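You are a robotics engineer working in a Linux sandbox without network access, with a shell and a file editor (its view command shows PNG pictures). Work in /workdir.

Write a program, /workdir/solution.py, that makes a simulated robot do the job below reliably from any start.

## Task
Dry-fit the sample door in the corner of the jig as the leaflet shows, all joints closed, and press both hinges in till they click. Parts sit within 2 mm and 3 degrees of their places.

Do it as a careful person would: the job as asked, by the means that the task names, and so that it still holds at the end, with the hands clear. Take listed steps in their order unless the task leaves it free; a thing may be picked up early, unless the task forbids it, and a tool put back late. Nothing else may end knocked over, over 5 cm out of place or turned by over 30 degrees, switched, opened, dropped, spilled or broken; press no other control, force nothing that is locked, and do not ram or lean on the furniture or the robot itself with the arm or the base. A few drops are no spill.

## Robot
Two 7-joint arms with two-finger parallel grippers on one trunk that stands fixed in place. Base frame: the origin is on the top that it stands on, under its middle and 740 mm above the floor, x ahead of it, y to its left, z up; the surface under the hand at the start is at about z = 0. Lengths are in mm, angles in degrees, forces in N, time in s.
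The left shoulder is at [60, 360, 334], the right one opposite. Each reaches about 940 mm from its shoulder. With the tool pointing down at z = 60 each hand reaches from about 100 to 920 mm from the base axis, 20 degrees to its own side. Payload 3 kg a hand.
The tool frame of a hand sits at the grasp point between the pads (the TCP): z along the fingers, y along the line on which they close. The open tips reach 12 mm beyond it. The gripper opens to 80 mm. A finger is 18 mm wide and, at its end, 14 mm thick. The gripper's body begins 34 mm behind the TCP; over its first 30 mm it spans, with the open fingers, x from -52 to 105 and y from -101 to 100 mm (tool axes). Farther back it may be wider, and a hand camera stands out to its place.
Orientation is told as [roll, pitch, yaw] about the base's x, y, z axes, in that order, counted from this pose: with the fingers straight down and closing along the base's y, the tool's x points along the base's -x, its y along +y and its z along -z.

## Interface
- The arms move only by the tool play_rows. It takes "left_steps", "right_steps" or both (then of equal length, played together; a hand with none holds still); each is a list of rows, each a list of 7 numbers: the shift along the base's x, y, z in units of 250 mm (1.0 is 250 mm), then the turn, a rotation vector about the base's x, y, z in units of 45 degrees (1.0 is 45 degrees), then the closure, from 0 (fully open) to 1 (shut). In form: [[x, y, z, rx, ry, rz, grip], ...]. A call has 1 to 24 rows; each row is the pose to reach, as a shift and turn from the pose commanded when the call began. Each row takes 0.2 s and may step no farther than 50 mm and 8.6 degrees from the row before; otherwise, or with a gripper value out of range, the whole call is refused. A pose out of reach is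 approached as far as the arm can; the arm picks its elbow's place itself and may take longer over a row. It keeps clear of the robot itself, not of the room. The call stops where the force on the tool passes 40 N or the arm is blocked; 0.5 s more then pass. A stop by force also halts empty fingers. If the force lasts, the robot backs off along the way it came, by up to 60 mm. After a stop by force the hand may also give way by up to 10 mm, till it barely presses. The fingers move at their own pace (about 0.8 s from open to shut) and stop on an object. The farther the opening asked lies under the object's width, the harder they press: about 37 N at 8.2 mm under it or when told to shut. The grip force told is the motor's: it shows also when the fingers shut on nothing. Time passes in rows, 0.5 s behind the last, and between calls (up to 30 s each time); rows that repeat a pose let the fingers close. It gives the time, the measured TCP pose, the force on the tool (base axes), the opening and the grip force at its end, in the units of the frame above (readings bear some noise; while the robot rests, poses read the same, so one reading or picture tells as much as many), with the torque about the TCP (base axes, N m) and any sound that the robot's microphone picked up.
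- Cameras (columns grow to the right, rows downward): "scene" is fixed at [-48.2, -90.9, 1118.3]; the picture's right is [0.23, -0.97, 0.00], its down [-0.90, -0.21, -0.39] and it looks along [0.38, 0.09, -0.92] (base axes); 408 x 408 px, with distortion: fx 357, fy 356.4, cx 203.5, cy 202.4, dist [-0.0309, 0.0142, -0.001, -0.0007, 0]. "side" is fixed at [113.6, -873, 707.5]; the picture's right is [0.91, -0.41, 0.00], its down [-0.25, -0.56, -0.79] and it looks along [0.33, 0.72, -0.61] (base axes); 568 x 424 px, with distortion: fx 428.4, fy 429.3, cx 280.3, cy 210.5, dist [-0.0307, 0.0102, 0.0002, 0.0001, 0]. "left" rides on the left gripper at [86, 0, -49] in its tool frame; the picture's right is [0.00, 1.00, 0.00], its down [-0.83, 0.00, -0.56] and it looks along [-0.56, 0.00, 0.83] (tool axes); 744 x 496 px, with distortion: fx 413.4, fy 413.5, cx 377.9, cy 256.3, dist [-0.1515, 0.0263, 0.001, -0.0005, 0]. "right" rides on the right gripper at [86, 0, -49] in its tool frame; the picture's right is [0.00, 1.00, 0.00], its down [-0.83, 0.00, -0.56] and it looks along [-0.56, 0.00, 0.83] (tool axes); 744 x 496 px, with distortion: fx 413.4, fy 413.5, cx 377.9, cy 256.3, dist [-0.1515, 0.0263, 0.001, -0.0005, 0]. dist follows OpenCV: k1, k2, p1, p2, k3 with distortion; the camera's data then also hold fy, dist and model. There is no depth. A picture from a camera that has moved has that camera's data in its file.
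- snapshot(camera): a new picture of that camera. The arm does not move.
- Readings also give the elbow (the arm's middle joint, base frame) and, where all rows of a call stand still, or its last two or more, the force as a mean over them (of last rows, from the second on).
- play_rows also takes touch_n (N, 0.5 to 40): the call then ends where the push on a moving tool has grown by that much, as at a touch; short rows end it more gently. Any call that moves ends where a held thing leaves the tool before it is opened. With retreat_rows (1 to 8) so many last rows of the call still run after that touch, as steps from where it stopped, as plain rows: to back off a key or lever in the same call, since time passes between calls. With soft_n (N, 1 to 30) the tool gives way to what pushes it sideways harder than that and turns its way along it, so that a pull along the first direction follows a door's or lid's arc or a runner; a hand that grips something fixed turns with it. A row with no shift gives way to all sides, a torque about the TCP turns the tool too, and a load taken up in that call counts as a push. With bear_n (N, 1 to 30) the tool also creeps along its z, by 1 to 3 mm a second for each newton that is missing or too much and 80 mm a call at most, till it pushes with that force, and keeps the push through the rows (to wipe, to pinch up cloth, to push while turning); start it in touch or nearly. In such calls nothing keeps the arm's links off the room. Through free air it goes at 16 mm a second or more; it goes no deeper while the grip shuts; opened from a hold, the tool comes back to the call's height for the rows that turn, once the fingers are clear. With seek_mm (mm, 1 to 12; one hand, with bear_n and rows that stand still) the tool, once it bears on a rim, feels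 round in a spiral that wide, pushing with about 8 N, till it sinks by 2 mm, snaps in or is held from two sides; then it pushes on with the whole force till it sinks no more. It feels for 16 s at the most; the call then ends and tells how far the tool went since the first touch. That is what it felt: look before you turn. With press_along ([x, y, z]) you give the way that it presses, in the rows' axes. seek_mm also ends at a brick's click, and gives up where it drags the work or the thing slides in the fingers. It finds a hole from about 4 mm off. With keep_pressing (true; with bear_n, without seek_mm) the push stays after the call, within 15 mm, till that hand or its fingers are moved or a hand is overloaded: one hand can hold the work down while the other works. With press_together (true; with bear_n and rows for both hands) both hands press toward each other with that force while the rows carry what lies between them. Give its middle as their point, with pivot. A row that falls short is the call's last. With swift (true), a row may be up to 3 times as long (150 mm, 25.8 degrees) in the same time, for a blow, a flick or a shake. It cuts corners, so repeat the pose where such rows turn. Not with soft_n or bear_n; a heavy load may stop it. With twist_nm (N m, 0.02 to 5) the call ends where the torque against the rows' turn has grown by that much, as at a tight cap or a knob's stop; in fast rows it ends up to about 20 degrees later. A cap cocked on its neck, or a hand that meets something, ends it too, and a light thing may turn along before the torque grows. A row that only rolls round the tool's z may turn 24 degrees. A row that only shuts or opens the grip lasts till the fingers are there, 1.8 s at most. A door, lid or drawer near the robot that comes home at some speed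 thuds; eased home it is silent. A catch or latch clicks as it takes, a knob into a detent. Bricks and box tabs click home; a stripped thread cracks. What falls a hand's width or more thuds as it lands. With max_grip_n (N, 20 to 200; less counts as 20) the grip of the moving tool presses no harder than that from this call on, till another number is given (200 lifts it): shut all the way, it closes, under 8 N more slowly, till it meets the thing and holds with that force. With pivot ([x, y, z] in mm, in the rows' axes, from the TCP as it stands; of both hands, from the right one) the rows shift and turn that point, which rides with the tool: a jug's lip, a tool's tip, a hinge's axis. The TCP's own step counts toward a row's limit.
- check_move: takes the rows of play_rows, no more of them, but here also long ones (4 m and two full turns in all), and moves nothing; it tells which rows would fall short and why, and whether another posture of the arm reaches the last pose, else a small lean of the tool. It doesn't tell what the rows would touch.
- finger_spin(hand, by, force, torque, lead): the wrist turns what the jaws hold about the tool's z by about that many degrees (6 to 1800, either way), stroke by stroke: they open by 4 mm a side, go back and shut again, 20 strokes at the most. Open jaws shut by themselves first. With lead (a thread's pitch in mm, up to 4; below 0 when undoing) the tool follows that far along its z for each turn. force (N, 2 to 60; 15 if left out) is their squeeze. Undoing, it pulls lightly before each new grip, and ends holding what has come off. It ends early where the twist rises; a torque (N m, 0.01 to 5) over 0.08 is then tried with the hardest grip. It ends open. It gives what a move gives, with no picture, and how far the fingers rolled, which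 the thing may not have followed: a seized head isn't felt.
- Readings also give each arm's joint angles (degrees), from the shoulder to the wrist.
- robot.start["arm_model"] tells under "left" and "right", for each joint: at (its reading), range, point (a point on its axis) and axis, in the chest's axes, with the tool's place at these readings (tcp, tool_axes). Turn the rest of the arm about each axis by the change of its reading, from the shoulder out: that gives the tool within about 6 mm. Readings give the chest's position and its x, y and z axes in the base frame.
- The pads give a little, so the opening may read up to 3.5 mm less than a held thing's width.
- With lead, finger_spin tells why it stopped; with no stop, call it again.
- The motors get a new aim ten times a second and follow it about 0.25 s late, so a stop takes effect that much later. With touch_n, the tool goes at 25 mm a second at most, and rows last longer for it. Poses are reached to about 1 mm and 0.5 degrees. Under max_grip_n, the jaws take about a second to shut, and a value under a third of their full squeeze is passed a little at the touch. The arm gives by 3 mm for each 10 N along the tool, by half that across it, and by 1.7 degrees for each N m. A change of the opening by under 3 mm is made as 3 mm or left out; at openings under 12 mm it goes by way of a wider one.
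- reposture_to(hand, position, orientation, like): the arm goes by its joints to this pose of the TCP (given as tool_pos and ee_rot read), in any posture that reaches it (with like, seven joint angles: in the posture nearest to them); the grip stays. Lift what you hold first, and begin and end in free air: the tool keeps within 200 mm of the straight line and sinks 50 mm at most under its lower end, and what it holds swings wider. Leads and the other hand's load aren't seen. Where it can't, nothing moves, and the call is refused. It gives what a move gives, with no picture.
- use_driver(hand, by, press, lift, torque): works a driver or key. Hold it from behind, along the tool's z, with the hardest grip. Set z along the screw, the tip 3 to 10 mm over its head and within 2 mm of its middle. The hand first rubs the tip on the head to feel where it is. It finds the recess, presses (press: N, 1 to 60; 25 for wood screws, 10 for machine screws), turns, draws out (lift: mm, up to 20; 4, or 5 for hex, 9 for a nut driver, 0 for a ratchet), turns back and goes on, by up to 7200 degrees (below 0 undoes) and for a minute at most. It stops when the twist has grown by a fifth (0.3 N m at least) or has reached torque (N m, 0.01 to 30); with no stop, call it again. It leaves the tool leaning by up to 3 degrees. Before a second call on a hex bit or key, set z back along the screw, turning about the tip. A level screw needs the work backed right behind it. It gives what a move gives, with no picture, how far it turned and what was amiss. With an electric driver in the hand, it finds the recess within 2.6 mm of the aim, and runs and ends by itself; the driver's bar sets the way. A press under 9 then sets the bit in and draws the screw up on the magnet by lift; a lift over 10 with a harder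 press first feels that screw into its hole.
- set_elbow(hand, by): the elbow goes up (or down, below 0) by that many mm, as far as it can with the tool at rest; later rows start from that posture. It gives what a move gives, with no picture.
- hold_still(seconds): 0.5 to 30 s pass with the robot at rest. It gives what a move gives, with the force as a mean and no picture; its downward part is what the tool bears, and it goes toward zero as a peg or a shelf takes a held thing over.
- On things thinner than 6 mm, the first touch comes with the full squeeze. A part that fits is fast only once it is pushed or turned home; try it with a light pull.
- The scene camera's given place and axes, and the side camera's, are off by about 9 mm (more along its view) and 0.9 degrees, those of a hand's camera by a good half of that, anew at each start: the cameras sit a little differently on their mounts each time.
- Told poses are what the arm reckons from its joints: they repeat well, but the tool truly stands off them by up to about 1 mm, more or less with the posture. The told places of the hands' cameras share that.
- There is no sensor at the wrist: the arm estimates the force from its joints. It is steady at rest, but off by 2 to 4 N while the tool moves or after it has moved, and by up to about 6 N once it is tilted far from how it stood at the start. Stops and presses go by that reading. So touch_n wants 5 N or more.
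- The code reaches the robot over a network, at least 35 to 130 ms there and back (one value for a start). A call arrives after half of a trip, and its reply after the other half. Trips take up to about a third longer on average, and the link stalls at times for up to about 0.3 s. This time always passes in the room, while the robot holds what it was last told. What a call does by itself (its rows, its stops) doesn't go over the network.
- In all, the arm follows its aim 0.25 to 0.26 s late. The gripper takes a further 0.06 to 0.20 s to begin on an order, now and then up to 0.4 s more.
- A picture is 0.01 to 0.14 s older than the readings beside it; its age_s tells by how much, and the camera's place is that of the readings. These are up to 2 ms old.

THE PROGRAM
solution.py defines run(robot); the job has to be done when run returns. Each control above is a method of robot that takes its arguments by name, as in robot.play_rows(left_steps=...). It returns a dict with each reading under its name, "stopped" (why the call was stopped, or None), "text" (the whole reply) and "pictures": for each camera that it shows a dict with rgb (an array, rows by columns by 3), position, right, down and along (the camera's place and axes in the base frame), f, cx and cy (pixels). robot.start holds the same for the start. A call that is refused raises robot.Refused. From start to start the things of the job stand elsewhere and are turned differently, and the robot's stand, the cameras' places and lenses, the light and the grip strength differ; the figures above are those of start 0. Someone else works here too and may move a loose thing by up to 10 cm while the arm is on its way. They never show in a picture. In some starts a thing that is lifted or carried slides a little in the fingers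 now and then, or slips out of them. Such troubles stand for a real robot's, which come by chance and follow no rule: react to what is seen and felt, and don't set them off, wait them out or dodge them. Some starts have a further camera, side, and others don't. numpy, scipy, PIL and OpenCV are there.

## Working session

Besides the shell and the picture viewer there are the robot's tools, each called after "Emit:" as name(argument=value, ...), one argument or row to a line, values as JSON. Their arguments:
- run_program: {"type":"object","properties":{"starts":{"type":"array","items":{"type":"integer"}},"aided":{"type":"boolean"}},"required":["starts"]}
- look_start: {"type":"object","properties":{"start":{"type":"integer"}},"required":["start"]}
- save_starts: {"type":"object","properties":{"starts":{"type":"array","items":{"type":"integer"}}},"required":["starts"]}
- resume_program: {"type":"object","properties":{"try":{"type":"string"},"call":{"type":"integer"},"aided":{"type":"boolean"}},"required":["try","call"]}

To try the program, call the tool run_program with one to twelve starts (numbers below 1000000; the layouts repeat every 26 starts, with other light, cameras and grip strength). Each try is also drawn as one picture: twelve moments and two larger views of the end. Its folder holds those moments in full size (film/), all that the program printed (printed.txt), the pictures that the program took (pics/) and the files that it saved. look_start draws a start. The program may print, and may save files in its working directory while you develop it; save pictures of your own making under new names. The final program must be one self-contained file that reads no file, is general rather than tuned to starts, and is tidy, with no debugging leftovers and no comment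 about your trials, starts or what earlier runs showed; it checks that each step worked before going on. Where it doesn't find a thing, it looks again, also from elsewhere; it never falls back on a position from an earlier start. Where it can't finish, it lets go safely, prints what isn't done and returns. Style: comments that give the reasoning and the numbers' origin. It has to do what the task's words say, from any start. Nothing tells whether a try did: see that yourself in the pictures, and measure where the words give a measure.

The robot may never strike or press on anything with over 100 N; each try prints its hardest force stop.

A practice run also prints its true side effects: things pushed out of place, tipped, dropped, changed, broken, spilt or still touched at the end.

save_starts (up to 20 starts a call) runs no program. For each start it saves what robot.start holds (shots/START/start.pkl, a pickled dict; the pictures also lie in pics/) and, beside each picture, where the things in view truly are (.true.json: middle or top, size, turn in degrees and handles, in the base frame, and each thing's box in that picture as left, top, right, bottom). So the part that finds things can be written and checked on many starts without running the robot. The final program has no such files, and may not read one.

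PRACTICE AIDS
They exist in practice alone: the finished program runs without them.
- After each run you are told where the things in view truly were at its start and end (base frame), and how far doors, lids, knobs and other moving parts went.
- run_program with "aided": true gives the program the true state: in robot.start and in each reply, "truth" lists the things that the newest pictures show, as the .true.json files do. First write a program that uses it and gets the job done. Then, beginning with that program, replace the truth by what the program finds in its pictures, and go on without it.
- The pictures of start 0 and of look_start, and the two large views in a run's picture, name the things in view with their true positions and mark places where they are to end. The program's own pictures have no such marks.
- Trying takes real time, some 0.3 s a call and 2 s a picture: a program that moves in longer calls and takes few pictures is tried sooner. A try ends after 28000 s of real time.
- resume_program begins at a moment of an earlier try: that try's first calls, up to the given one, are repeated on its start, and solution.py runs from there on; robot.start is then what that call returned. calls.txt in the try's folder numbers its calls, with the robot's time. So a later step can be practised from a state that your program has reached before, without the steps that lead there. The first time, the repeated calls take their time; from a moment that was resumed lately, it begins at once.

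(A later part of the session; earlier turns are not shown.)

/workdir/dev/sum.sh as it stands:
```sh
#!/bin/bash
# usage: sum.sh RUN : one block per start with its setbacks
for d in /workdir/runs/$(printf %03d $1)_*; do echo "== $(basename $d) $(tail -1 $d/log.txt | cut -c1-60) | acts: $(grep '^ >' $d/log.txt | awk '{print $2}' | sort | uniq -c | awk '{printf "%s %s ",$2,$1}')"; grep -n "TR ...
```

Emit:
run_program(
  starts=[52,53,54,55,56,57,58,59,60,61,62,63],
)

```text
start 52: the program ran to its end; ended at 922 s after 669 calls; force stops 0; side effects: none; picture: runs/016_start52/film.png
truly, at the start (base frame, mm): bored stile middle [335.0, 184.0, 10.0], turned -1.0 degrees; door rail middle [240.0, 395.0, 10.0], turned -6.0 degrees; door rail middle [460.0, 381.0, 10.0], turned 0.0 degrees; plain stile middle [380.0, 302.0, 10.0], turned 0.0 degrees; beaded slat middle [265.0, -380.0, 15.0], turned -92.0 degrees; beaded slat middle [335.0, -385.0, 15.0], turned -93.0 degrees; beaded slat middle [405.0, -386.0, 15.0], turned -92.0 degrees; beaded slat middle [475.0, -391.0, 15.0], turned -93.0 degrees; cup hinge middle [623.0, -335.0, 9.0], turned -67.0 degrees; cup hinge middle [601.0, -446.0, 9.0], turned 142.0 degrees; leaflet middle [642.0, -50.0, 133.0], turned -90.0 degrees; slat rest middle [370.0, -384.0, 6.0], turned -93.0 degrees; line laser switch middle [915.0, -10.0, 273.0], turned to -0.0 degrees (shut 0.0, open 50.0); line laser middle [920.0, -15.0, 211.0], turned -90.0 degrees; moisture meter power button middle [895.0, -120.0, 191.0], slid to -0.0 (shut 0.0, open 3.0); leg mount middle [387.0, -622.0, 28.0], turned 0.0 degrees
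truly, at the end (base frame, mm): bored stile middle [472.0, -43.0, 22.0], turned -90.0 degrees; door rail middle [372.0, -167.0, 22.0], turned -180.0 degrees; door rail middle [372.0, 81.0, 22.0], turned 0.0 degrees; plain stile middle [272.0, -43.0, 22.0], turned 90.0 degrees; beaded slat middle [313.0, -42.0, 21.0], turned 90.0 degrees; beaded slat middle [353.0, -43.0, 21.0], turned -90.0 degrees; beaded slat middle [393.0, -43.0, 21.0], turned -90.0 degrees; beaded slat middle [433.0, -44.0, 21.0], turned 90.0 degrees; cup hinge middle [479.0, -133.0, 61.0], turned -90.0 degrees; cup hinge middle [479.0, 47.0, 61.0], turned -90.0 degrees; leg mount middle [387.0, -622.0, 28.0], turned 0.0 degrees; leg mount middle [273.0, -622.0, 28.0], turned 0.0 degrees; leg mount middle [387.0, -702.0, 28.0], turned 0.0 degrees; leg mount middle [273.0, -702.0, 28.0], turned 0.0 degrees; drilled board middle [330.0, -662.0, 10.0], turned -90.0 degrees; toe kick clip middle [495.0, -621.0, 14.0], turned -96.0 degrees
truly, parts that move: line laser switch turns from 0 (shut) to 50 (open) degrees: -0 at the start, -0 to -0 on the way, -0 at the end; moisture meter power button slides from 0 (shut) to 3 (open) mm: -0 at the start, -0 to -0 on the way, -0 at the end; palm sander switch turns from 0 (shut) to 50 (open) degrees: -0 at the start, -0 to -0 on the way, -0 at the end; sander pad turns from 0 (shut) to 360 (open) degrees: -0 at the start, -0 to -0 on the way, -0 at the end
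The door is closed and both hinges have clicked in.

start 53: the program ran to its end; ended at 886 s after 643 calls; force stops 0; side effects: none; picture: runs/016_start53/film.png
truly, at the start (base frame, mm): bored stile middle [265.0, 252.0, 10.0], turned 7.0 degrees; door rail middle [310.0, 450.0, 10.0], turned 2.0 degrees; door rail middle [548.0, 436.0, 10.0], turned -7.0 degrees; plain stile middle [346.0, 347.0, 10.0], turned -1.0 degrees; beaded slat middle [216.0, -302.0, 15.0], turned -114.0 degrees; beaded slat middle [279.0, -333.0, 15.0], turned -115.0 degrees; beaded slat middle [343.0, -360.0, 15.0], turned -114.0 degrees; beaded slat middle [406.0, -391.0, 15.0], turned -115.0 degrees; cup hinge middle [556.0, -323.0, 9.0], turned 32.0 degrees; cup hinge middle [563.0, -476.0, 9.0], turned 108.0 degrees; leaflet middle [641.0, -24.0, 133.0], turned -93.0 degrees; battery pack middle [930.0, -380.0, 297.0], turned -130.0 degrees; palm sander middle [957.0, -347.0, 221.0], turned -130.0 degrees; sander pad middle [930.0, -380.0, 166.0], turned to -0.0 degrees (shut 0.0, open 360.0); moisture meter power button middle [895.0, -70.0, 191.0], slid to -0.0 (shut 0.0, open 3.0); laser measure read button middle [960.0, -170.0, 189.0], slid to -0.0 (shut 0.0, open 3.0)
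truly, at the end (base frame, mm): bored stile middle [472.0, 7.0, 22.0], turned -90.0 degrees; door rail middle [372.0, -117.0, 22.0], turned 180.0 degrees; door rail middle [372.0, 131.0, 22.0], turned 0.0 degrees; plain stile middle [272.0, 7.0, 22.0], turned 90.0 degrees; beaded slat middle [313.0, 6.0, 21.0], turned 90.0 degrees; beaded slat middle [353.0, 8.0, 21.0], turned -90.0 degrees; beaded slat middle [394.0, 6.0, 21.0], turned -90.0 degrees; beaded slat middle [434.0, 6.0, 21.0], turned -90.0 degrees; cup hinge middle [479.0, -83.0, 61.0], turned -90.0 degrees; cup hinge middle [479.0, 97.0, 61.0], turned -91.0 degrees; leg mount middle [387.0, -572.0, 28.0], turned 0.0 degrees; leg mount middle [273.0, -572.0, 28.0], turned 0.0 degrees; leg mount middle [387.0, -652.0, 28.0], turned 0.0 degrees; leg mount middle [273.0, -652.0, 28.0], turned 0.0 degrees; drilled board middle [330.0, -612.0, 10.0], turned -90.0 degrees; toe kick clip middle [495.0, -571.0, 14.0], turned -96.0 degrees
truly, parts that move: sander pad turns from 0 (shut) to 360 (open) degrees: -0 at the start, -0 to -0 on the way, -0 at the end; moisture meter power button slides from 0 (shut) to 3 (open) mm: -0 at the start, -0 to -0 on the way, -0 at the end; laser measure read button slides from 0 (shut) to 3 (open) mm: -0 at the start, -0 to -0 on the way, -0 at the end; line laser switch turns from 0 (shut) to 50 (open) degrees: -0 at the start, -0 to -0 on the way, -0 at the end; palm sander switch turns from 0 (shut) to 50 (open) degrees: -0 at the start, -0 to -0 on the way, -0 at the end
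The door is closed and both hinges have clicked in.

start 54: the program ran to its end; ended at 917 s after 645 calls; force stops 0; side effects: none; picture: runs/016_start54/film.png
truly, at the start (base frame, mm): bored stile middle [360.0, 254.0, 10.0], turned -7.0 degrees; door rail middle [288.0, 431.0, 10.0], turned 3.0 degrees; door rail middle [564.0, 408.0, 10.0], turned 108.0 degrees; plain stile middle [332.0, 346.0, 10.0], turned -1.0 degrees; beaded slat middle [272.0, -328.0, 15.0], turned -88.0 degrees; beaded slat middle [342.0, -328.0, 15.0], turned -89.0 degrees; beaded slat middle [412.0, -324.0, 15.0], turned -88.0 degrees; beaded slat middle [482.0, -324.0, 15.0], turned -89.0 degrees; cup hinge middle [632.0, -293.0, 9.0], turned -148.0 degrees; cup hinge middle [643.0, -467.0, 9.0], turned 57.0 degrees; leaflet middle [654.0, 3.0, 133.0], turned -90.0 degrees; line laser switch middle [915.0, 40.0, 273.0], turned to -0.0 degrees (shut 0.0, open 50.0); slat rest middle [377.0, -325.0, 6.0], turned -88.0 degrees; line laser middle [920.0, 35.0, 211.0], turned -90.0 degrees; moisture meter power button middle [895.0, -70.0, 191.0], slid to -0.0 (shut 0.0, open 3.0); moisture meter middle [926.0, -70.0, 174.0], turned 0.0 degrees
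truly, at the end (base frame, mm): bored stile middle [472.0, 7.0, 22.0], turned -90.0 degrees; door rail middle [372.0, -117.0, 22.0], turned 180.0 degrees; door rail middle [372.0, 131.0, 22.0], turned 0.0 degrees; plain stile middle [272.0, 7.0, 22.0], turned 90.0 degrees; beaded slat middle [313.0, 6.0, 21.0], turned -90.0 degrees; beaded slat middle [353.0, 6.0, 21.0], turned -90.0 degrees; beaded slat middle [393.0, 6.0, 21.0], turned -90.0 degrees; beaded slat middle [433.0, 7.0, 21.0], turned -90.0 degrees; cup hinge middle [479.0, -83.0, 61.0], turned -90.0 degrees; cup hinge middle [479.0, 97.0, 61.0], turned -90.0 degrees; leg mount middle [273.0, -572.0, 28.0], turned 0.0 degrees; leg mount middle [387.0, -572.0, 28.0], turned 0.0 degrees; leg mount middle [273.0, -652.0, 28.0], turned 0.0 degrees; leg mount middle [387.0, -652.0, 28.0], turned 0.0 degrees; drilled board middle [330.0, -612.0, 10.0], turned -90.0 degrees; toe kick clip middle [495.0, -571.0, 14.0], turned -96.0 degrees
truly, parts that move: line laser switch turns from 0 (shut) to 50 (open) degrees: -0 at the start, -0 to -0 on the way, -0 at the end; moisture meter power button slides from 0 (shut) to 3 (open) mm: -0 at the start, -0 to -0 on the way, -0 at the end; palm sander switch turns from 0 (shut) to 50 (open) degrees: -0 at the start, -0 to -0 on the way, -0 at the end; laser measure read button slides from 0 (shut) to 3 (open) mm: -0 at the start, -0 to -0 on the way, -0 at the end; sander pad turns from 0 (shut) to 360 (open) degrees: -0 at the start, -0 to -0 on the way, -0 at the end
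The door is closed and both hinges have clicked in.

start 55: the program ran to its end; ended at 1114 s after 850 calls; force stops 0; side effects: none; picture: runs/016_start55/film.png
truly, at the start (base frame, mm): bored stile middle [356.0, 350.0, 10.0], turned -1.0 degrees; door rail middle [286.0, 544.0, 10.0], turned 4.0 degrees; door rail middle [498.0, 540.0, 10.0], turned -2.0 degrees; plain stile middle [367.0, 447.0, 10.0], turned -3.0 degrees; beaded slat middle [198.0, -204.0, 15.0], turned -106.0 degrees; beaded slat middle [265.0, -225.0, 15.0], turned -107.0 degrees; beaded slat middle [333.0, -243.0, 15.0], turned -106.0 degrees; beaded slat middle [399.0, -264.0, 15.0], turned -107.0 degrees; cup hinge middle [514.0, -256.0, 9.0], turned -44.0 degrees; cup hinge middle [687.0, -136.0, 9.0], turned -104.0 degrees; leaflet middle [642.0, 150.0, 133.0], turned -90.0 degrees; palm sander switch middle [898.0, -318.0, 223.0], turned to -0.0 degrees (shut 0.0, open 50.0); moisture meter power button middle [895.0, 30.0, 191.0], slid to -0.0 (shut 0.0, open 3.0); palm sander middle [957.0, -247.0, 221.0], turned -130.0 degrees; sander pad middle [930.0, -280.0, 166.0], turned to -0.0 degrees (shut 0.0, open 360.0); laser measure read button middle [960.0, -70.0, 189.0], slid to -0.0 (shut 0.0, open 3.0)
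truly, at the end (base frame, mm): bored stile middle [473.0, 95.0, 31.0], turned -90.0 degrees; door rail middle [286.0, 544.0, 10.0], turned 4.0 degrees; door rail middle [372.0, 231.0, 22.0], turned 0.0 degrees; plain stile middle [367.0, 447.0, 10.0], turned -3.0 degrees; beaded slat middle [198.0, -204.0, 15.0], turned -106.0 degrees; beaded slat middle [265.0, -225.0, 15.0], turned -107.0 degrees; beaded slat middle [333.0, -243.0, 15.0], turned -106.0 degrees; beaded slat middle [399.0, -264.0, 15.0], turned -107.0 degrees; cup hinge middle [514.0, -256.0, 9.0], turned -44.0 degrees; cup hinge middle [687.0, -136.0, 9.0], turned -104.0 degrees; leg mount middle [387.0, -552.0, 28.0], turned 0.0 degrees; leg mount middle [273.0, -552.0, 28.0], turned 0.0 degrees; leg mount middle [387.0, -472.0, 28.0], turned 0.0 degrees; leg mount middle [273.0, -472.0, 28.0], turned 0.0 degrees; drilled board middle [330.0, -512.0, 10.0], turned -90.0 degrees; toe kick clip middle [495.0, -553.0, 14.0], turned -82.0 degrees
truly, parts that move: palm sander switch turns from 0 (shut) to 50 (open) degrees: -0 at the start, -0 to -0 on the way, -0 at the end; moisture meter power button slides from 0 (shut) to 3 (open) mm: -0 at the start, -0 to -0 on the way, -0 at the end; sander pad turns from 0 (shut) to 360 (open) degrees: -0 at the start, -0 to -0 on the way, -0 at the end; laser measure read button slides from 0 (shut) to 3 (open) mm: -0 at the start, -0 to -0 on the way, -0 at the end; line laser switch turns from 0 (shut) to 50 (open) degrees: -0 at the start, -0 to -0 on the way, -0 at the end
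Stopped: the bored stile could not be fitted.
Not done: bored stile, first rail, slat 1, slat 2, slat 3, slat 4, second rail, plain stile, first hinge, second hinge, a last look that shows all joints closed

start 56: the program ran to its end; ended at 2143 s after 1532 calls; force stops 0; side effects: sd rail on the floor; picture: runs/016_start56/film.png
truly, at the start (base frame, mm): bored stile middle [332.0, 349.0, 10.0], turned 4.0 degrees; door rail middle [146.0, 525.0, 10.0], turned 21.0 degrees; door rail middle [492.0, 548.0, 10.0], turned 3.0 degrees; plain stile middle [404.0, 439.0, 10.0], turned -2.0 degrees; beaded slat middle [198.0, -263.0, 15.0], turned -73.0 degrees; beaded slat middle [266.0, -245.0, 15.0], turned -74.0 degrees; beaded slat middle [332.0, -223.0, 15.0], turned -73.0 degrees; beaded slat middle [400.0, -205.0, 15.0], turned -74.0 degrees; cup hinge middle [507.0, -369.0, 9.0], turned -75.0 degrees; cup hinge middle [579.0, -194.0, 9.0], turned -65.0 degrees; palm sander switch middle [898.0, -318.0, 223.0], turned to -0.0 degrees (shut 0.0, open 50.0); leaflet middle [647.0, 95.0, 133.0], turned -90.0 degrees; palm sander middle [957.0, -247.0, 221.0], turned -130.0 degrees; sander pad middle [930.0, -280.0, 166.0], turned to -0.0 degrees (shut 0.0, open 360.0); line laser switch middle [915.0, 140.0, 273.0], turned to -0.0 degrees (shut 0.0, open 50.0); line laser middle [920.0, 135.0, 211.0], turned -90.0 degrees
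truly, at the end (base frame, mm): bored stile middle [473.0, -156.0, 17.0], turned -89.0 degrees; door rail middle [145.0, 524.0, 10.0], turned -159.0 degrees; door rail middle [532.0, 1225.0, -730.0], turned 125.0 degrees; plain stile middle [404.0, 439.0, 10.0], turned -1.0 degrees; beaded slat middle [287.0, -174.0, 15.0], turned 90.0 degrees; beaded slat middle [329.0, -175.0, 14.0], turned -87.0 degrees; beaded slat middle [375.0, -175.0, 15.0], turned -92.0 degrees; beaded slat middle [543.0, 334.0, 17.0], turned 54.0 degrees; cup hinge middle [507.0, -369.0, 9.0], turned -75.0 degrees; cup hinge middle [579.0, -194.0, 9.0], turned -65.0 degrees; leg mount middle [273.0, -552.0, 28.0], turned 0.0 degrees; leg mount middle [387.0, -552.0, 28.0], turned 0.0 degrees; leg mount middle [273.0, -472.0, 28.0], turned 0.0 degrees; leg mount middle [387.0, -472.0, 28.0], turned 0.0 degrees; drilled board middle [330.0, -512.0, 10.0], turned -90.0 degrees; toe kick clip middle [495.0, -553.0, 14.0], turned -82.0 degrees
truly, parts that move: palm sander switch turns from 0 (shut) to 50 (open) degrees: -0 at the start, -0 to -0 on the way, -0 at the end; sander pad turns from 0 (shut) to 360 (open) degrees: -0 at the start, -0 to -0 on the way, -0 at the end; line laser switch turns from 0 (shut) to 50 (open) degrees: -0 at the start, -0 to -0 on the way, -0 at the end; laser measure read button slides from 0 (shut) to 3 (open) mm: -0 at the start, -0 to -0 on the way, -0 at the end; moisture meter power button slides from 0 (shut) to 3 (open) mm: -0 at the start, -0 to -0 on the way, -0 at the end
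Stopped: a bored stile is nowhere to be seen.
Not done: second rail, plain stile, first hinge, second hinge, a last look that shows all joints closed

start 57: the program ran to its end; ended at 994 s after 699 calls; force stops 0; side effects: none; picture: runs/016_start57/film.png
truly, at the start (base frame, mm): bored stile middle [363.0, 244.0, 10.0], turned -4.0 degrees; door rail middle [302.0, 442.0, 10.0], turned -5.0 degrees; door rail middle [534.0, 430.0, 10.0], turned 0.0 degrees; plain stile middle [394.0, 341.0, 10.0], turned -5.0 degrees; beaded slat middle [268.0, -346.0, 15.0], turned -98.0 degrees; beaded slat middle [337.0, -358.0, 15.0], turned -99.0 degrees; beaded slat middle [407.0, -366.0, 15.0], turned -98.0 degrees; beaded slat middle [476.0, -378.0, 15.0], turned -99.0 degrees; cup hinge middle [594.0, -413.0, 9.0], turned -54.0 degrees; cup hinge middle [628.0, -285.0, 9.0], turned 151.0 degrees; line laser switch middle [915.0, 40.0, 273.0], turned to -0.0 degrees (shut 0.0, open 50.0); leaflet middle [642.0, -10.0, 133.0], turned -91.0 degrees; line laser middle [920.0, 35.0, 211.0], turned -90.0 degrees; moisture meter power button middle [895.0, -70.0, 191.0], slid to -0.0 (shut 0.0, open 3.0); slat rest middle [372.0, -361.0, 6.0], turned -98.0 degrees; moisture meter middle [926.0, -70.0, 174.0], turned 0.0 degrees
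truly, at the end (base frame, mm): bored stile middle [472.0, 7.0, 22.0], turned -90.0 degrees; door rail middle [373.0, -117.0, 22.0], turned -180.0 degrees; door rail middle [372.0, 131.0, 22.0], turned 0.0 degrees; plain stile middle [272.0, 7.0, 22.0], turned 90.0 degrees; beaded slat middle [314.0, 6.0, 21.0], turned 90.0 degrees; beaded slat middle [354.0, 8.0, 21.0], turned -90.0 degrees; beaded slat middle [394.0, 8.0, 21.0], turned -90.0 degrees; beaded slat middle [434.0, 8.0, 21.0], turned -90.0 degrees; cup hinge middle [479.0, 97.0, 61.0], turned -90.0 degrees; cup hinge middle [479.0, -83.0, 61.0], turned -90.0 degrees; leg mount middle [273.0, -572.0, 28.0], turned 0.0 degrees; leg mount middle [387.0, -572.0, 28.0], turned 0.0 degrees; leg mount middle [273.0, -652.0, 28.0], turned 0.0 degrees; leg mount middle [387.0, -652.0, 28.0], turned 0.0 degrees; drilled board middle [330.0, -612.0, 10.0], turned -90.0 degrees; toe kick clip middle [495.0, -571.0, 14.0], turned -96.0 degrees
truly, parts that move: line laser switch turns from 0 (shut) to 50 (open) degrees: -0 at the start, -0 to -0 on the way, -0 at the end; moisture meter power button slides from 0 (shut) to 3 (open) mm: -0 at the start, -0 to -0 on the way, -0 at the end; palm sander switch turns from 0 (shut) to 50 (open) degrees: -0 at the start, -0 to -0 on the way, -0 at the end; laser measure read button slides from 0 (shut) to 3 (open) mm: -0 at the start, -0 to -0 on the way, -0 at the end; sander pad turns from 0 (shut) to 360 (open) degrees: -0 at the start, -0 to -0 on the way, -0 at the end
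The door is closed and both hinges have clicked in.

start 58: the program ran to its end; ended at 1024 s after 691 calls; force stops 1, the hardest at 69 N; side effects: none; picture: runs/016_start58/film.png
truly, at the start (base frame, mm): bored stile middle [383.0, 346.0, 10.0], turned 0.0 degrees; door rail middle [303.0, 554.0, 10.0], turned 0.0 degrees; door rail middle [552.0, 469.0, 10.0], turned -5.0 degrees; plain stile middle [300.0, 449.0, 10.0], turned 2.0 degrees; beaded slat middle [229.0, -258.0, 15.0], turned -90.0 degrees; beaded slat middle [299.0, -261.0, 15.0], turned -92.0 degrees; beaded slat middle [369.0, -261.0, 15.0], turned -90.0 degrees; beaded slat middle [439.0, -264.0, 15.0], turned -92.0 degrees; cup hinge middle [534.0, -327.0, 9.0], turned -136.0 degrees; cup hinge middle [645.0, -206.0, 9.0], turned 31.0 degrees; leaflet middle [654.0, 103.0, 133.0], turned -90.0 degrees; line laser switch middle [915.0, 140.0, 273.0], turned to -0.0 degrees (shut 0.0, open 50.0); slat rest middle [334.0, -260.0, 6.0], turned -91.0 degrees; line laser middle [920.0, 135.0, 211.0], turned -90.0 degrees; moisture meter power button middle [895.0, 30.0, 191.0], slid to -0.0 (shut 0.0, open 3.0); moisture meter middle [926.0, 30.0, 174.0], turned 0.0 degrees
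truly, at the end (base frame, mm): bored stile middle [472.0, 106.0, 22.0], turned -90.0 degrees; door rail middle [372.0, -17.0, 22.0], turned 180.0 degrees; door rail middle [372.0, 231.0, 22.0], turned 0.0 degrees; plain stile middle [272.0, 107.0, 22.0], turned 90.0 degrees; beaded slat middle [314.0, 106.0, 21.0], turned 90.0 degrees; beaded slat middle [354.0, 108.0, 21.0], turned -90.0 degrees; beaded slat middle [394.0, 107.0, 21.0], turned -90.0 degrees; beaded slat middle [434.0, 107.0, 21.0], turned -90.0 degrees; cup hinge middle [479.0, 196.0, 61.0], turned -90.0 degrees; cup hinge middle [479.0, 16.0, 61.0], turned -90.0 degrees; leg mount middle [387.0, -552.0, 28.0], turned 0.0 degrees; leg mount middle [273.0, -552.0, 28.0], turned 0.0 degrees; leg mount middle [387.0, -472.0, 28.0], turned 0.0 degrees; leg mount middle [273.0, -472.0, 28.0], turned 0.0 degrees; drilled board middle [330.0, -512.0, 10.0], turned -90.0 degrees; toe kick clip middle [495.0, -553.0, 14.0], turned -82.0 degrees
truly, parts that move: line laser switch turns from 0 (shut) to 50 (open) degrees: -0 at the start, -0 to -0 on the way, -0 at the end; moisture meter power button slides from 0 (shut) to 3 (open) mm: -0 at the start, -0 to -0 on the way, -0 at the end; palm sander switch turns from 0 (shut) to 50 (open) degrees: -0 at the start, -0 to -0 on the way, -0 at the end; sander pad turns from 0 (shut) to 360 (open) degrees: -0 at the start, -0 to -0 on the way, -0 at the end
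The door is closed and both hinges have clicked in.

start 59: the program ran to its end; ended at 903 s after 626 calls; force stops 0; side effects: none; picture: runs/016_start59/film.png
truly, at the start (base frame, mm): bored stile middle [345.0, 334.0, 10.0], turned 1.0 degrees; door rail middle [304.0, 532.0, 10.0], turned -11.0 degrees; door rail middle [507.0, 539.0, 10.0], turned -7.0 degrees; plain stile middle [456.0, 439.0, 10.0], turned 2.0 degrees; beaded slat middle [151.0, -222.0, 15.0], turned -85.0 degrees; beaded slat middle [221.0, -218.0, 15.0], turned -86.0 degrees; beaded slat middle [291.0, -210.0, 15.0], turned -85.0 degrees; beaded slat middle [361.0, -206.0, 15.0], turned -86.0 degrees; cup hinge middle [609.0, -187.0, 9.0], turned -53.0 degrees; cup hinge middle [463.0, -221.0, 9.0], turned -43.0 degrees; leaflet middle [648.0, 121.0, 133.0], turned -90.0 degrees; battery pack middle [930.0, -280.0, 297.0], turned -130.0 degrees; palm sander middle [957.0, -247.0, 221.0], turned -130.0 degrees; sander pad middle [930.0, -280.0, 166.0], turned to -0.0 degrees (shut 0.0, open 360.0); moisture meter power button middle [895.0, 30.0, 191.0], slid to -0.0 (shut 0.0, open 3.0); toe kick clip middle [495.0, -471.0, 14.0], turned -96.0 degrees
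truly, at the end (base frame, mm): bored stile middle [472.0, 106.0, 22.0], turned -90.0 degrees; door rail middle [372.0, -16.0, 22.0], turned -180.0 degrees; door rail middle [372.0, 231.0, 22.0], turned 0.0 degrees; plain stile middle [272.0, 107.0, 22.0], turned 90.0 degrees; beaded slat middle [313.0, 106.0, 21.0], turned 90.0 degrees; beaded slat middle [354.0, 108.0, 21.0], turned -90.0 degrees; beaded slat middle [394.0, 107.0, 21.0], turned -90.0 degrees; beaded slat middle [434.0, 107.0, 21.0], turned -90.0 degrees; cup hinge middle [479.0, 16.0, 61.0], turned -90.0 degrees; cup hinge middle [479.0, 196.0, 61.0], turned -90.0 degrees; leg mount middle [387.0, -552.0, 28.0], turned 0.0 degrees; leg mount middle [273.0, -552.0, 28.0], turned 0.0 degrees; leg mount middle [387.0, -472.0, 28.0], turned 0.0 degrees; leg mount middle [273.0, -472.0, 28.0], turned 0.0 degrees; drilled board middle [330.0, -512.0, 10.0], turned -90.0 degrees; toe kick clip middle [495.0, -553.0, 14.0], turned -82.0 degrees
truly, parts that move: sander pad turns from 0 (shut) to 360 (open) degrees: -0 at the start, -0 to -0 on the way, -0 at the end; moisture meter power button slides from 0 (shut) to 3 (open) mm: -0 at the start, -0 to -0 on the way, -0 at the end; palm sander switch turns from 0 (shut) to 50 (open) degrees: -0 at the start, -0 to -0 on the way, -0 at the end; line laser switch turns from 0 (shut) to 50 (open) degrees: -0 at the start, -0 to -0 on the way, -0 at the end
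The door is closed and both hinges have clicked in.

start 60: the program ran to its end; ended at 2425 s after 1674 calls; force stops 0; side effects: none; picture: runs/016_start60/film.png
truly, at the start (base frame, mm): bored stile middle [370.0, 356.0, 10.0], turned 3.0 degrees; door rail middle [227.0, 545.0, 10.0], turned -175.0 degrees; door rail middle [455.0, 522.0, 10.0], turned 0.0 degrees; plain stile middle [377.0, 438.0, 10.0], turned -1.0 degrees; beaded slat middle [216.0, -297.0, 15.0], turned -63.0 degrees; beaded slat middle [279.0, -267.0, 15.0], turned -64.0 degrees; beaded slat middle [341.0, -234.0, 15.0], turned -63.0 degrees; beaded slat middle [404.0, -204.0, 15.0], turned -64.0 degrees; cup hinge middle [670.0, -181.0, 9.0], turned -119.0 degrees; cup hinge middle [619.0, -309.0, 9.0], turned 40.0 degrees; leaflet middle [654.0, 103.0, 133.0], turned -90.0 degrees; palm sander switch middle [898.0, -318.0, 223.0], turned to -0.0 degrees (shut 0.0, open 50.0); battery pack middle [930.0, -280.0, 297.0], turned -130.0 degrees; palm sander middle [957.0, -247.0, 221.0], turned -130.0 degrees; sander pad middle [930.0, -280.0, 166.0], turned to -0.0 degrees (shut 0.0, open 360.0); line laser switch middle [915.0, 140.0, 273.0], turned to -0.0 degrees (shut 0.0, open 50.0)
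truly, at the end (base frame, mm): bored stile middle [472.0, 107.0, 22.0], turned -90.0 degrees; door rail middle [227.0, 545.0, 10.0], turned -175.0 degrees; door rail middle [372.0, 231.0, 22.0], turned 0.0 degrees; plain stile middle [377.0, 438.0, 10.0], turned -1.0 degrees; beaded slat middle [216.0, -297.0, 15.0], turned -63.0 degrees; beaded slat middle [353.0, 107.0, 21.0], turned -90.0 degrees; beaded slat middle [393.0, 107.0, 21.0], turned -90.0 degrees; beaded slat middle [433.0, 107.0, 21.0], turned 90.0 degrees; cup hinge middle [670.0, -181.0, 9.0], turned -119.0 degrees; cup hinge middle [619.0, -309.0, 9.0], turned 40.0 degrees; leg mount middle [273.0, -552.0, 28.0], turned 0.0 degrees; leg mount middle [387.0, -552.0, 28.0], turned 0.0 degrees; leg mount middle [273.0, -472.0, 28.0], turned 0.0 degrees; leg mount middle [387.0, -472.0, 28.0], turned 0.0 degrees; drilled board middle [330.0, -512.0, 10.0], turned -90.0 degrees; toe kick clip middle [495.0, -553.0, 14.0], turned -82.0 degrees
truly, parts that move: palm sander switch turns from 0 (shut) to 50 (open) degrees: -0 at the start, -0 to -0 on the way, -0 at the end; sander pad turns from 0 (shut) to 360 (open) degrees: -0 at the start, -0 to -0 on the way, -0 at the end; line laser switch turns from 0 (shut) to 50 (open) degrees: -0 at the start, -0 to -0 on the way, -0 at the end; laser measure read button slides from 0 (shut) to 3 (open) mm: -0 at the start, -0 to -0 on the way, -0 at the end; moisture meter power button slides from 0 (shut) to 3 (open) mm: -0 at the start, -0 to -0 on the way, -0 at the end
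Stopped: the slat 4 could not be fitted.
Not done: slat 4, second rail, plain stile, first hinge, second hinge, a last look that shows all joints closed

start 61: the program ran to its end; ended at 898 s after 631 calls; force stops 0; side effects: none; picture: runs/016_start61/film.png
truly, at the start (base frame, mm): bored stile middle [310.0, 357.0, 10.0], turned 0.0 degrees; door rail middle [193.0, 535.0, 10.0], turned 0.0 degrees; door rail middle [558.0, 482.0, 10.0], turned 108.0 degrees; plain stile middle [300.0, 435.0, 10.0], turned 2.0 degrees; beaded slat middle [151.0, -209.0, 15.0], turned -96.0 degrees; beaded slat middle [220.0, -219.0, 15.0], turned -97.0 degrees; beaded slat middle [290.0, -225.0, 15.0], turned -96.0 degrees; beaded slat middle [359.0, -235.0, 15.0], turned -97.0 degrees; cup hinge middle [528.0, -205.0, 9.0], turned 149.0 degrees; cup hinge middle [552.0, -338.0, 9.0], turned 158.0 degrees; battery pack middle [880.0, -280.0, 297.0], turned -130.0 degrees; leaflet middle [604.0, 103.0, 133.0], turned -90.0 degrees; palm sander switch middle [848.0, -318.0, 223.0], turned to -0.0 degrees (shut 0.0, open 50.0); palm sander middle [907.0, -247.0, 221.0], turned -130.0 degrees; sander pad middle [880.0, -280.0, 166.0], turned to -0.0 degrees (shut 0.0, open 360.0); laser measure read button middle [910.0, -70.0, 189.0], slid to -0.0 (shut 0.0, open 3.0)
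truly, at the end (base frame, mm): bored stile middle [422.0, 107.0, 22.0], turned -90.0 degrees; door rail middle [322.0, -17.0, 22.0], turned -180.0 degrees; door rail middle [322.0, 231.0, 22.0], turned 0.0 degrees; plain stile middle [222.0, 107.0, 22.0], turned 90.0 degrees; beaded slat middle [263.0, 108.0, 21.0], turned 90.0 degrees; beaded slat middle [303.0, 108.0, 21.0], turned 90.0 degrees; beaded slat middle [344.0, 107.0, 21.0], turned -90.0 degrees; beaded slat middle [384.0, 107.0, 21.0], turned -90.0 degrees; cup hinge middle [429.0, 17.0, 61.0], turned -90.0 degrees; cup hinge middle [429.0, 197.0, 61.0], turned -90.0 degrees; leg mount middle [337.0, -552.0, 28.0], turned 0.0 degrees; leg mount middle [223.0, -552.0, 28.0], turned 0.0 degrees; leg mount middle [337.0, -472.0, 28.0], turned 0.0 degrees; drilled board middle [280.0, -512.0, 10.0], turned -90.0 degrees; toe kick clip middle [445.0, -553.0, 14.0], turned -82.0 degrees; leg mount middle [223.0, -472.0, 28.0], turned 0.0 degrees
truly, parts that move: palm sander switch turns from 0 (shut) to 50 (open) degrees: -0 at the start, -0 to -0 on the way, -0 at the end; sander pad turns from 0 (shut) to 360 (open) degrees: -0 at the start, -0 to -0 on the way, -0 at the end; laser measure read button slides from 0 (shut) to 3 (open) mm: -0 at the start, -0 to -0 on the way, -0 at the end; moisture meter power button slides from 0 (shut) to 3 (open) mm: -0 at the start, -0 to -0 on the way, -0 at the end
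The door is closed and both hinges have clicked in.

start 62: the program ran to its end; ended at 768 s after 571 calls; force stops 0; side effects: none; picture: runs/016_start62/film.png
truly, at the start (base frame, mm): bored stile middle [462.0, 301.0, 10.0], turned -1.0 degrees; door rail middle [224.0, 468.0, 10.0], turned -5.0 degrees; door rail middle [521.0, 463.0, 10.0], turned 179.0 degrees; plain stile middle [377.0, 388.0, 10.0], turned -1.0 degrees; beaded slat middle [187.0, -243.0, 15.0], turned -114.0 degrees; beaded slat middle [250.0, -274.0, 15.0], turned -116.0 degrees; beaded slat middle [314.0, -302.0, 15.0], turned -114.0 degrees; beaded slat middle [377.0, -333.0, 15.0], turned -116.0 degrees; cup hinge middle [609.0, -261.0, 9.0], turned -75.0 degrees; cup hinge middle [539.0, -423.0, 9.0], turned -79.0 degrees; leaflet middle [647.0, 29.0, 133.0], turned -91.0 degrees; line laser switch middle [915.0, 90.0, 273.0], turned to -0.0 degrees (shut 0.0, open 50.0); slat rest middle [282.0, -287.0, 6.0], turned -115.0 degrees; line laser middle [920.0, 85.0, 211.0], turned -90.0 degrees; toe kick clip middle [495.0, -521.0, 14.0], turned -96.0 degrees; leg mount middle [387.0, -522.0, 28.0], turned 0.0 degrees
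truly, at the end (base frame, mm): bored stile middle [472.0, 57.0, 22.0], turned -90.0 degrees; door rail middle [224.0, 468.0, 10.0], turned -5.0 degrees; door rail middle [372.0, 181.0, 22.0], turned 0.0 degrees; plain stile middle [377.0, 388.0, 10.0], turned -1.0 degrees; beaded slat middle [187.0, -243.0, 15.0], turned -114.0 degrees; beaded slat middle [250.0, -274.0, 15.0], turned -116.0 degrees; beaded slat middle [393.0, 57.0, 21.0], turned -90.0 degrees; beaded slat middle [433.0, 57.0, 21.0], turned 90.0 degrees; cup hinge middle [609.0, -261.0, 9.0], turned -75.0 degrees; cup hinge middle [539.0, -423.0, 9.0], turned -79.0 degrees; leg mount middle [273.0, -602.0, 28.0], turned 0.0 degrees; leg mount middle [387.0, -602.0, 28.0], turned 0.0 degrees; leg mount middle [273.0, -522.0, 28.0], turned 0.0 degrees; leg mount middle [387.0, -522.0, 28.0], turned 0.0 degrees; drilled board middle [330.0, -562.0, 10.0], turned -90.0 degrees; toe kick clip middle [495.0, -603.0, 14.0], turned -82.0 degrees
truly, parts that move: line laser switch turns from 0 (shut) to 50 (open) degrees: -0 at the start, -0 to -0 on the way, -0 at the end; moisture meter power button slides from 0 (shut) to 3 (open) mm: -0 at the start, -0 to -0 on the way, -0 at the end; palm sander switch turns from 0 (shut) to 50 (open) degrees: -0 at the start, -0 to -0 on the way, -0 at the end; sander pad turns from 0 (shut) to 360 (open) degrees: -0 at the start, -0 to -0 on the way, -0 at the end
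Stopped: the slat 3 could not be fitted.
Not done: slat 3, slat 4, second rail, plain stile, first hinge, second hinge, a last look that shows all joints closed

start 63: the program ran to its end; ended at 1653 s after 1191 calls; force stops 4, the hardest at 50 N; side effects: none; picture: runs/016_start63/film.png
truly, at the start (base frame, mm): bored stile middle [308.0, 369.0, 10.0], turned 4.0 degrees; door rail middle [264.0, 542.0, 10.0], turned -6.0 degrees; door rail middle [592.0, 432.0, 10.0], turned -15.0 degrees; plain stile middle [276.0, 453.0, 10.0], turned 1.0 degrees; beaded slat middle [212.0, -232.0, 15.0], turned -98.0 degrees; beaded slat middle [281.0, -244.0, 15.0], turned -99.0 degrees; beaded slat middle [350.0, -253.0, 15.0], turned -98.0 degrees; beaded slat middle [419.0, -266.0, 15.0], turned -99.0 degrees; cup hinge middle [514.0, -395.0, 9.0], turned -97.0 degrees; cup hinge middle [632.0, -223.0, 9.0], turned -40.0 degrees; palm sander switch middle [898.0, -318.0, 223.0], turned to -0.0 degrees (shut 0.0, open 50.0); battery pack middle [930.0, -280.0, 297.0], turned -130.0 degrees; leaflet middle [654.0, 103.0, 133.0], turned -90.0 degrees; palm sander middle [957.0, -247.0, 221.0], turned -130.0 degrees; sander pad middle [930.0, -280.0, 166.0], turned to -0.0 degrees (shut 0.0, open 360.0); bench driver middle [937.0, -470.0, 299.0], turned 0.0 degrees
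truly, at the end (base frame, mm): bored stile middle [466.0, -3.0, 22.0], turned -88.0 degrees; door rail middle [364.0, -18.0, 22.0], turned -178.0 degrees; door rail middle [371.0, 231.0, 22.0], turned 0.0 degrees; plain stile middle [261.0, 106.0, 22.0], turned 91.0 degrees; beaded slat middle [300.0, 106.0, 21.0], turned 91.0 degrees; beaded slat middle [340.0, 107.0, 21.0], turned -89.0 degrees; beaded slat middle [380.0, 107.0, 21.0], turned -89.0 degrees; beaded slat middle [421.0, 108.0, 21.0], turned -89.0 degrees; cup hinge middle [454.0, 92.0, 51.0], turned 12.0 degrees; cup hinge middle [469.0, 88.0, 61.0], turned -88.0 degrees; leg mount middle [387.0, -552.0, 28.0], turned 0.0 degrees; leg mount middle [273.0, -552.0, 28.0], turned 0.0 degrees; leg mount middle [387.0, -472.0, 28.0], turned 0.0 degrees; leg mount middle [273.0, -472.0, 28.0], turned 0.0 degrees; drilled board middle [330.0, -512.0, 10.0], turned -90.0 degrees; toe kick clip middle [495.0, -553.0, 14.0], turned -82.0 degrees
truly, parts that move: palm sander switch turns from 0 (shut) to 50 (open) degrees: -0 at the start, -0 to -0 on the way, -0 at the end; sander pad turns from 0 (shut) to 360 (open) degrees: -0 at the start, -0 to -0 on the way, -0 at the end; laser measure read button slides from 0 (shut) to 3 (open) mm: -0 at the start, -0 to -0 on the way, -0 at the end; line laser switch turns from 0 (shut) to 50 (open) degrees: -0 at the start, -0 to -0 on the way, -0 at the end; moisture meter power button slides from 0 (shut) to 3 (open) mm: -0 at the start, -0 to -0 on the way, -0 at the end
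Stopped: a bored stile is nowhere to be seen.
Not done: second hinge, a last look that shows all joints closed
```

```bash
cd /workdir; dev/sum.sh 16 5
```

```text
== 016_start52 The door is closed and both hinges have clicked in. | acts: lay 9 press_in 2 push 5 search 3 slide 5 stage 3 stand_up 2 
51:  TROUBLE the right hand was stopped near [166. 495.  77.]: stopped in row 5 (right hand): the held thing l
124:  TROUBLE the right hand was stopped near [-101.  452.   59.]: stopped in row 4 (right hand): the held thi
t916 REVIEW (-0.1 0.6 -0.0) (-0.0 0.6 -0.1) (0.0 0.0 0.0) (0.0 0.0 0.0) (0.0 0.0 0.0) (0.0 0.0 0.0) (0.0 0.4 0.0) (-0.1 0.5 0.0)
== 016_start53 The door is closed and both hinges have clicked in. | acts: lay 8 press_in 2 push 4 search 1 slide 4 stage 2 stand_up 2 
t880 REVIEW (0.0 -0.0 0.1) (-0.1 -0.4 0.0) (0.0 0.0 0.0) (0.0 0.0 0.0) (0.0 0.0 0.0) (0.0 0.0 0.0) (0.0 0.3 -0.0) (0.4 -0.1 -0.0)
== 016_start54 The door is closed and both hinges have clicked in. | acts: lay 8 press_in 2 push 5 search 1 slide 5 stage 2 stand_up 2 
125:  TROUBLE no arm reaches there
t911 REVIEW (0.2 0.7 0.0) (-0.0 0.3 -0.1) (0.0 0.0 0.0) (0.0 0.0 0.0) (0.0 0.0 0.0) (0.0 0.0 0.0) (0.0 0.7 -0.0) (0.4 0.3 -0.0)
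== 016_start55 Not done: bored stile, first rail, slat 1, slat 2, slat 3, s | acts: lay 54 search 10 slide 6 
23:  TROUBLE no arm reaches there
88:  TROUBLE the right hand was stopped near [152.  40.  55.]: stopped in row 3 (right hand): the held thing l
102:  TROUBLE the first rail could not be fitted
111:  TROUBLE no arm reaches there
117:  TROUBLE something is in the way where a part is to be set down
t671 REVIEW 
== 016_start56 Not done: second rail, plain stile, first hinge, second hing | acts: lay 11 push 4 search 26 slide 3 take_out 4 
18:  TROUBLE the fingers met something on their way down
27:  TROUBLE the left hand was stopped near [183. -84. 101.]: stopped in row 7 (left hand): the held thing lef
49:  TROUBLE the left arm was stopped: stopped (left hand): the held thing left the tool; the commanded pose i
142:  TROUBLE a rail is nowhere to be seen
182:  TROUBLE a rail is nowhere to be seen
t1510 REVIEW (-0.3 -0.3 0.0) (-0.1 -0.7 -0.0) (0.0 -1.4 0.4) (0.0 -1.2 0.1) (0.0 -1.2 0.3) (-0.4 0.1 0.1)
== 016_start57 The door is closed and both hinges have clicked in. | acts: lay 9 press_in 2 push 5 search 4 slide 5 stage 2 stand_up 2 
18:  TROUBLE the fingers met something on their way down
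t988 REVIEW (0.2 0.4 0.1) (-0.0 0.1 -0.0) (0.0 0.0 0.0) (0.0 0.0 0.0) (0.0 0.0 0.0) (0.0 0.0 0.0) (0.0 0.2 -0.1) (0.6 0.2 -0.2)
== 016_start58 The door is closed and both hinges have clicked in. | acts: lay 9 press_in 2 push 5 search 3 slide 5 stage 2 stand_up 2 
17:  TROUBLE the left arm was stopped: stopped (left hand): the held thing left the tool; the commanded pose i
29:  TROUBLE the left arm was stopped: stopped (left hand): the held thing left the tool; the commanded pose i
130:  TROUBLE the left arm was stopped: stopped (left hand): the force on the tool passed its limit at 69 N (t
148:  TROUBLE no arm reaches there
t1018 REVIEW (-0.4 1.1 -0.0) (-0.0 0.4 -0.1) (0.0 0.0 0.0) (0.0 0.0 0.0) (0.0 0.0 0.0) (0.0 0.0 0.0) (0.0 0.6 -0.0) (-0.2 0.4 -0.0)
== 016_start59 The door is closed and both hinges have clicked in. | acts: lay 8 press_in 2 push 6 search 2 slide 5 stage 2 stand_up 2 
124:  TROUBLE no arm reaches there
127:  TROUBLE no arm reaches there
t897 REVIEW (-0.2 1.2 0.1) (0.0 0.5 -0.1) (0.0 0.0 0.0) (0.0 0.0 0.0) (0.0 0.0 0.0) (0.0 0.0 0.0) (-0.0 0.1 0.1) (-0.1 0.5 0.0)
== 016_start60 Not done: slat 4, second rail, plain stile, first hinge, sec | acts: lay 63 push 3 search 2 slide 2 
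56:  TROUBLE the right arm finds no way to [264. 596. 102.]
59:  TROUBLE the left arm finds no way to [264. 597. 102.]
60:  TROUBLE the left arm was stopped: stopped (right hand): the arm was blocked; the commanded pose is now th
61:  TROUBLE the left arm was stopped: stopped (left hand): the arm was blocked (arm near the robot's body); t
67:  TROUBLE the left arm finds no way to [265. 596. 102.]
t1977 REVIEW (-0.3 0.5 -0.1) (-0.2 0.3 -0.1) (-0.0 -0.4 -0.0) (0.0 -0.5 0.2) (-0.4 -0.2 -0.1)
== 016_start61 The door is closed and both hinges have clicked in. | acts: lay 8 press_in 2 push 4 search 2 slide 4 stage 2 stand_up 2 
t892 REVIEW (-0.4 0.8 -0.2) (0.0 0.2 -0.1) (0.0 0.0 0.0) (0.0 0.0 0.0) (0.0 0.0 0.0) (0.0 0.0 0.0) (0.0 0.7 0.0) (-0.1 0.3 0.0)
== 016_start62 Not done: slat 3, slat 4, second rail, plain stile, first hi | acts: lay 64 push 2 search 5 slide 2 
48:  TROUBLE no arm reaches there
51:  TROUBLE no arm reaches there
54:  TROUBLE no arm reaches there
57:  TROUBLE no arm reaches there
62:  TROUBLE no arm reaches there
t712 REVIEW (0.2 1.8 -0.4) (-0.2 1.4 -0.1) (0.0 0.0 -0.2) (0.5 0.5 -0.2)
== 016_start63 Not done: second hinge, a last look that shows all joints cl | acts: lay 9 press_in 12 push 4 search 11 slide 6 stage 11 stand_up 2 take_out 3 
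150:  TROUBLE the hinge and its bores are not clearly seen
162:  TROUBLE the hinge and its bores are not clearly seen
173:  TROUBLE the hinge and its bores are not clearly seen
184:  TROUBLE the hinge and its bores are not clearly seen
196:  TROUBLE the hinge and its bores are not clearly seen
t1263 REVIEW (-0.2 -0.0 0.1) (-0.0 0.5 -0.2) (0.0 0.0 0.0) (0.0 0.0 0.0) (0.0 0.0 0.0) (0.0 0.0 0.0) (0.0 -0.0 -0.0) (0.1 0.5 -0.3)
```

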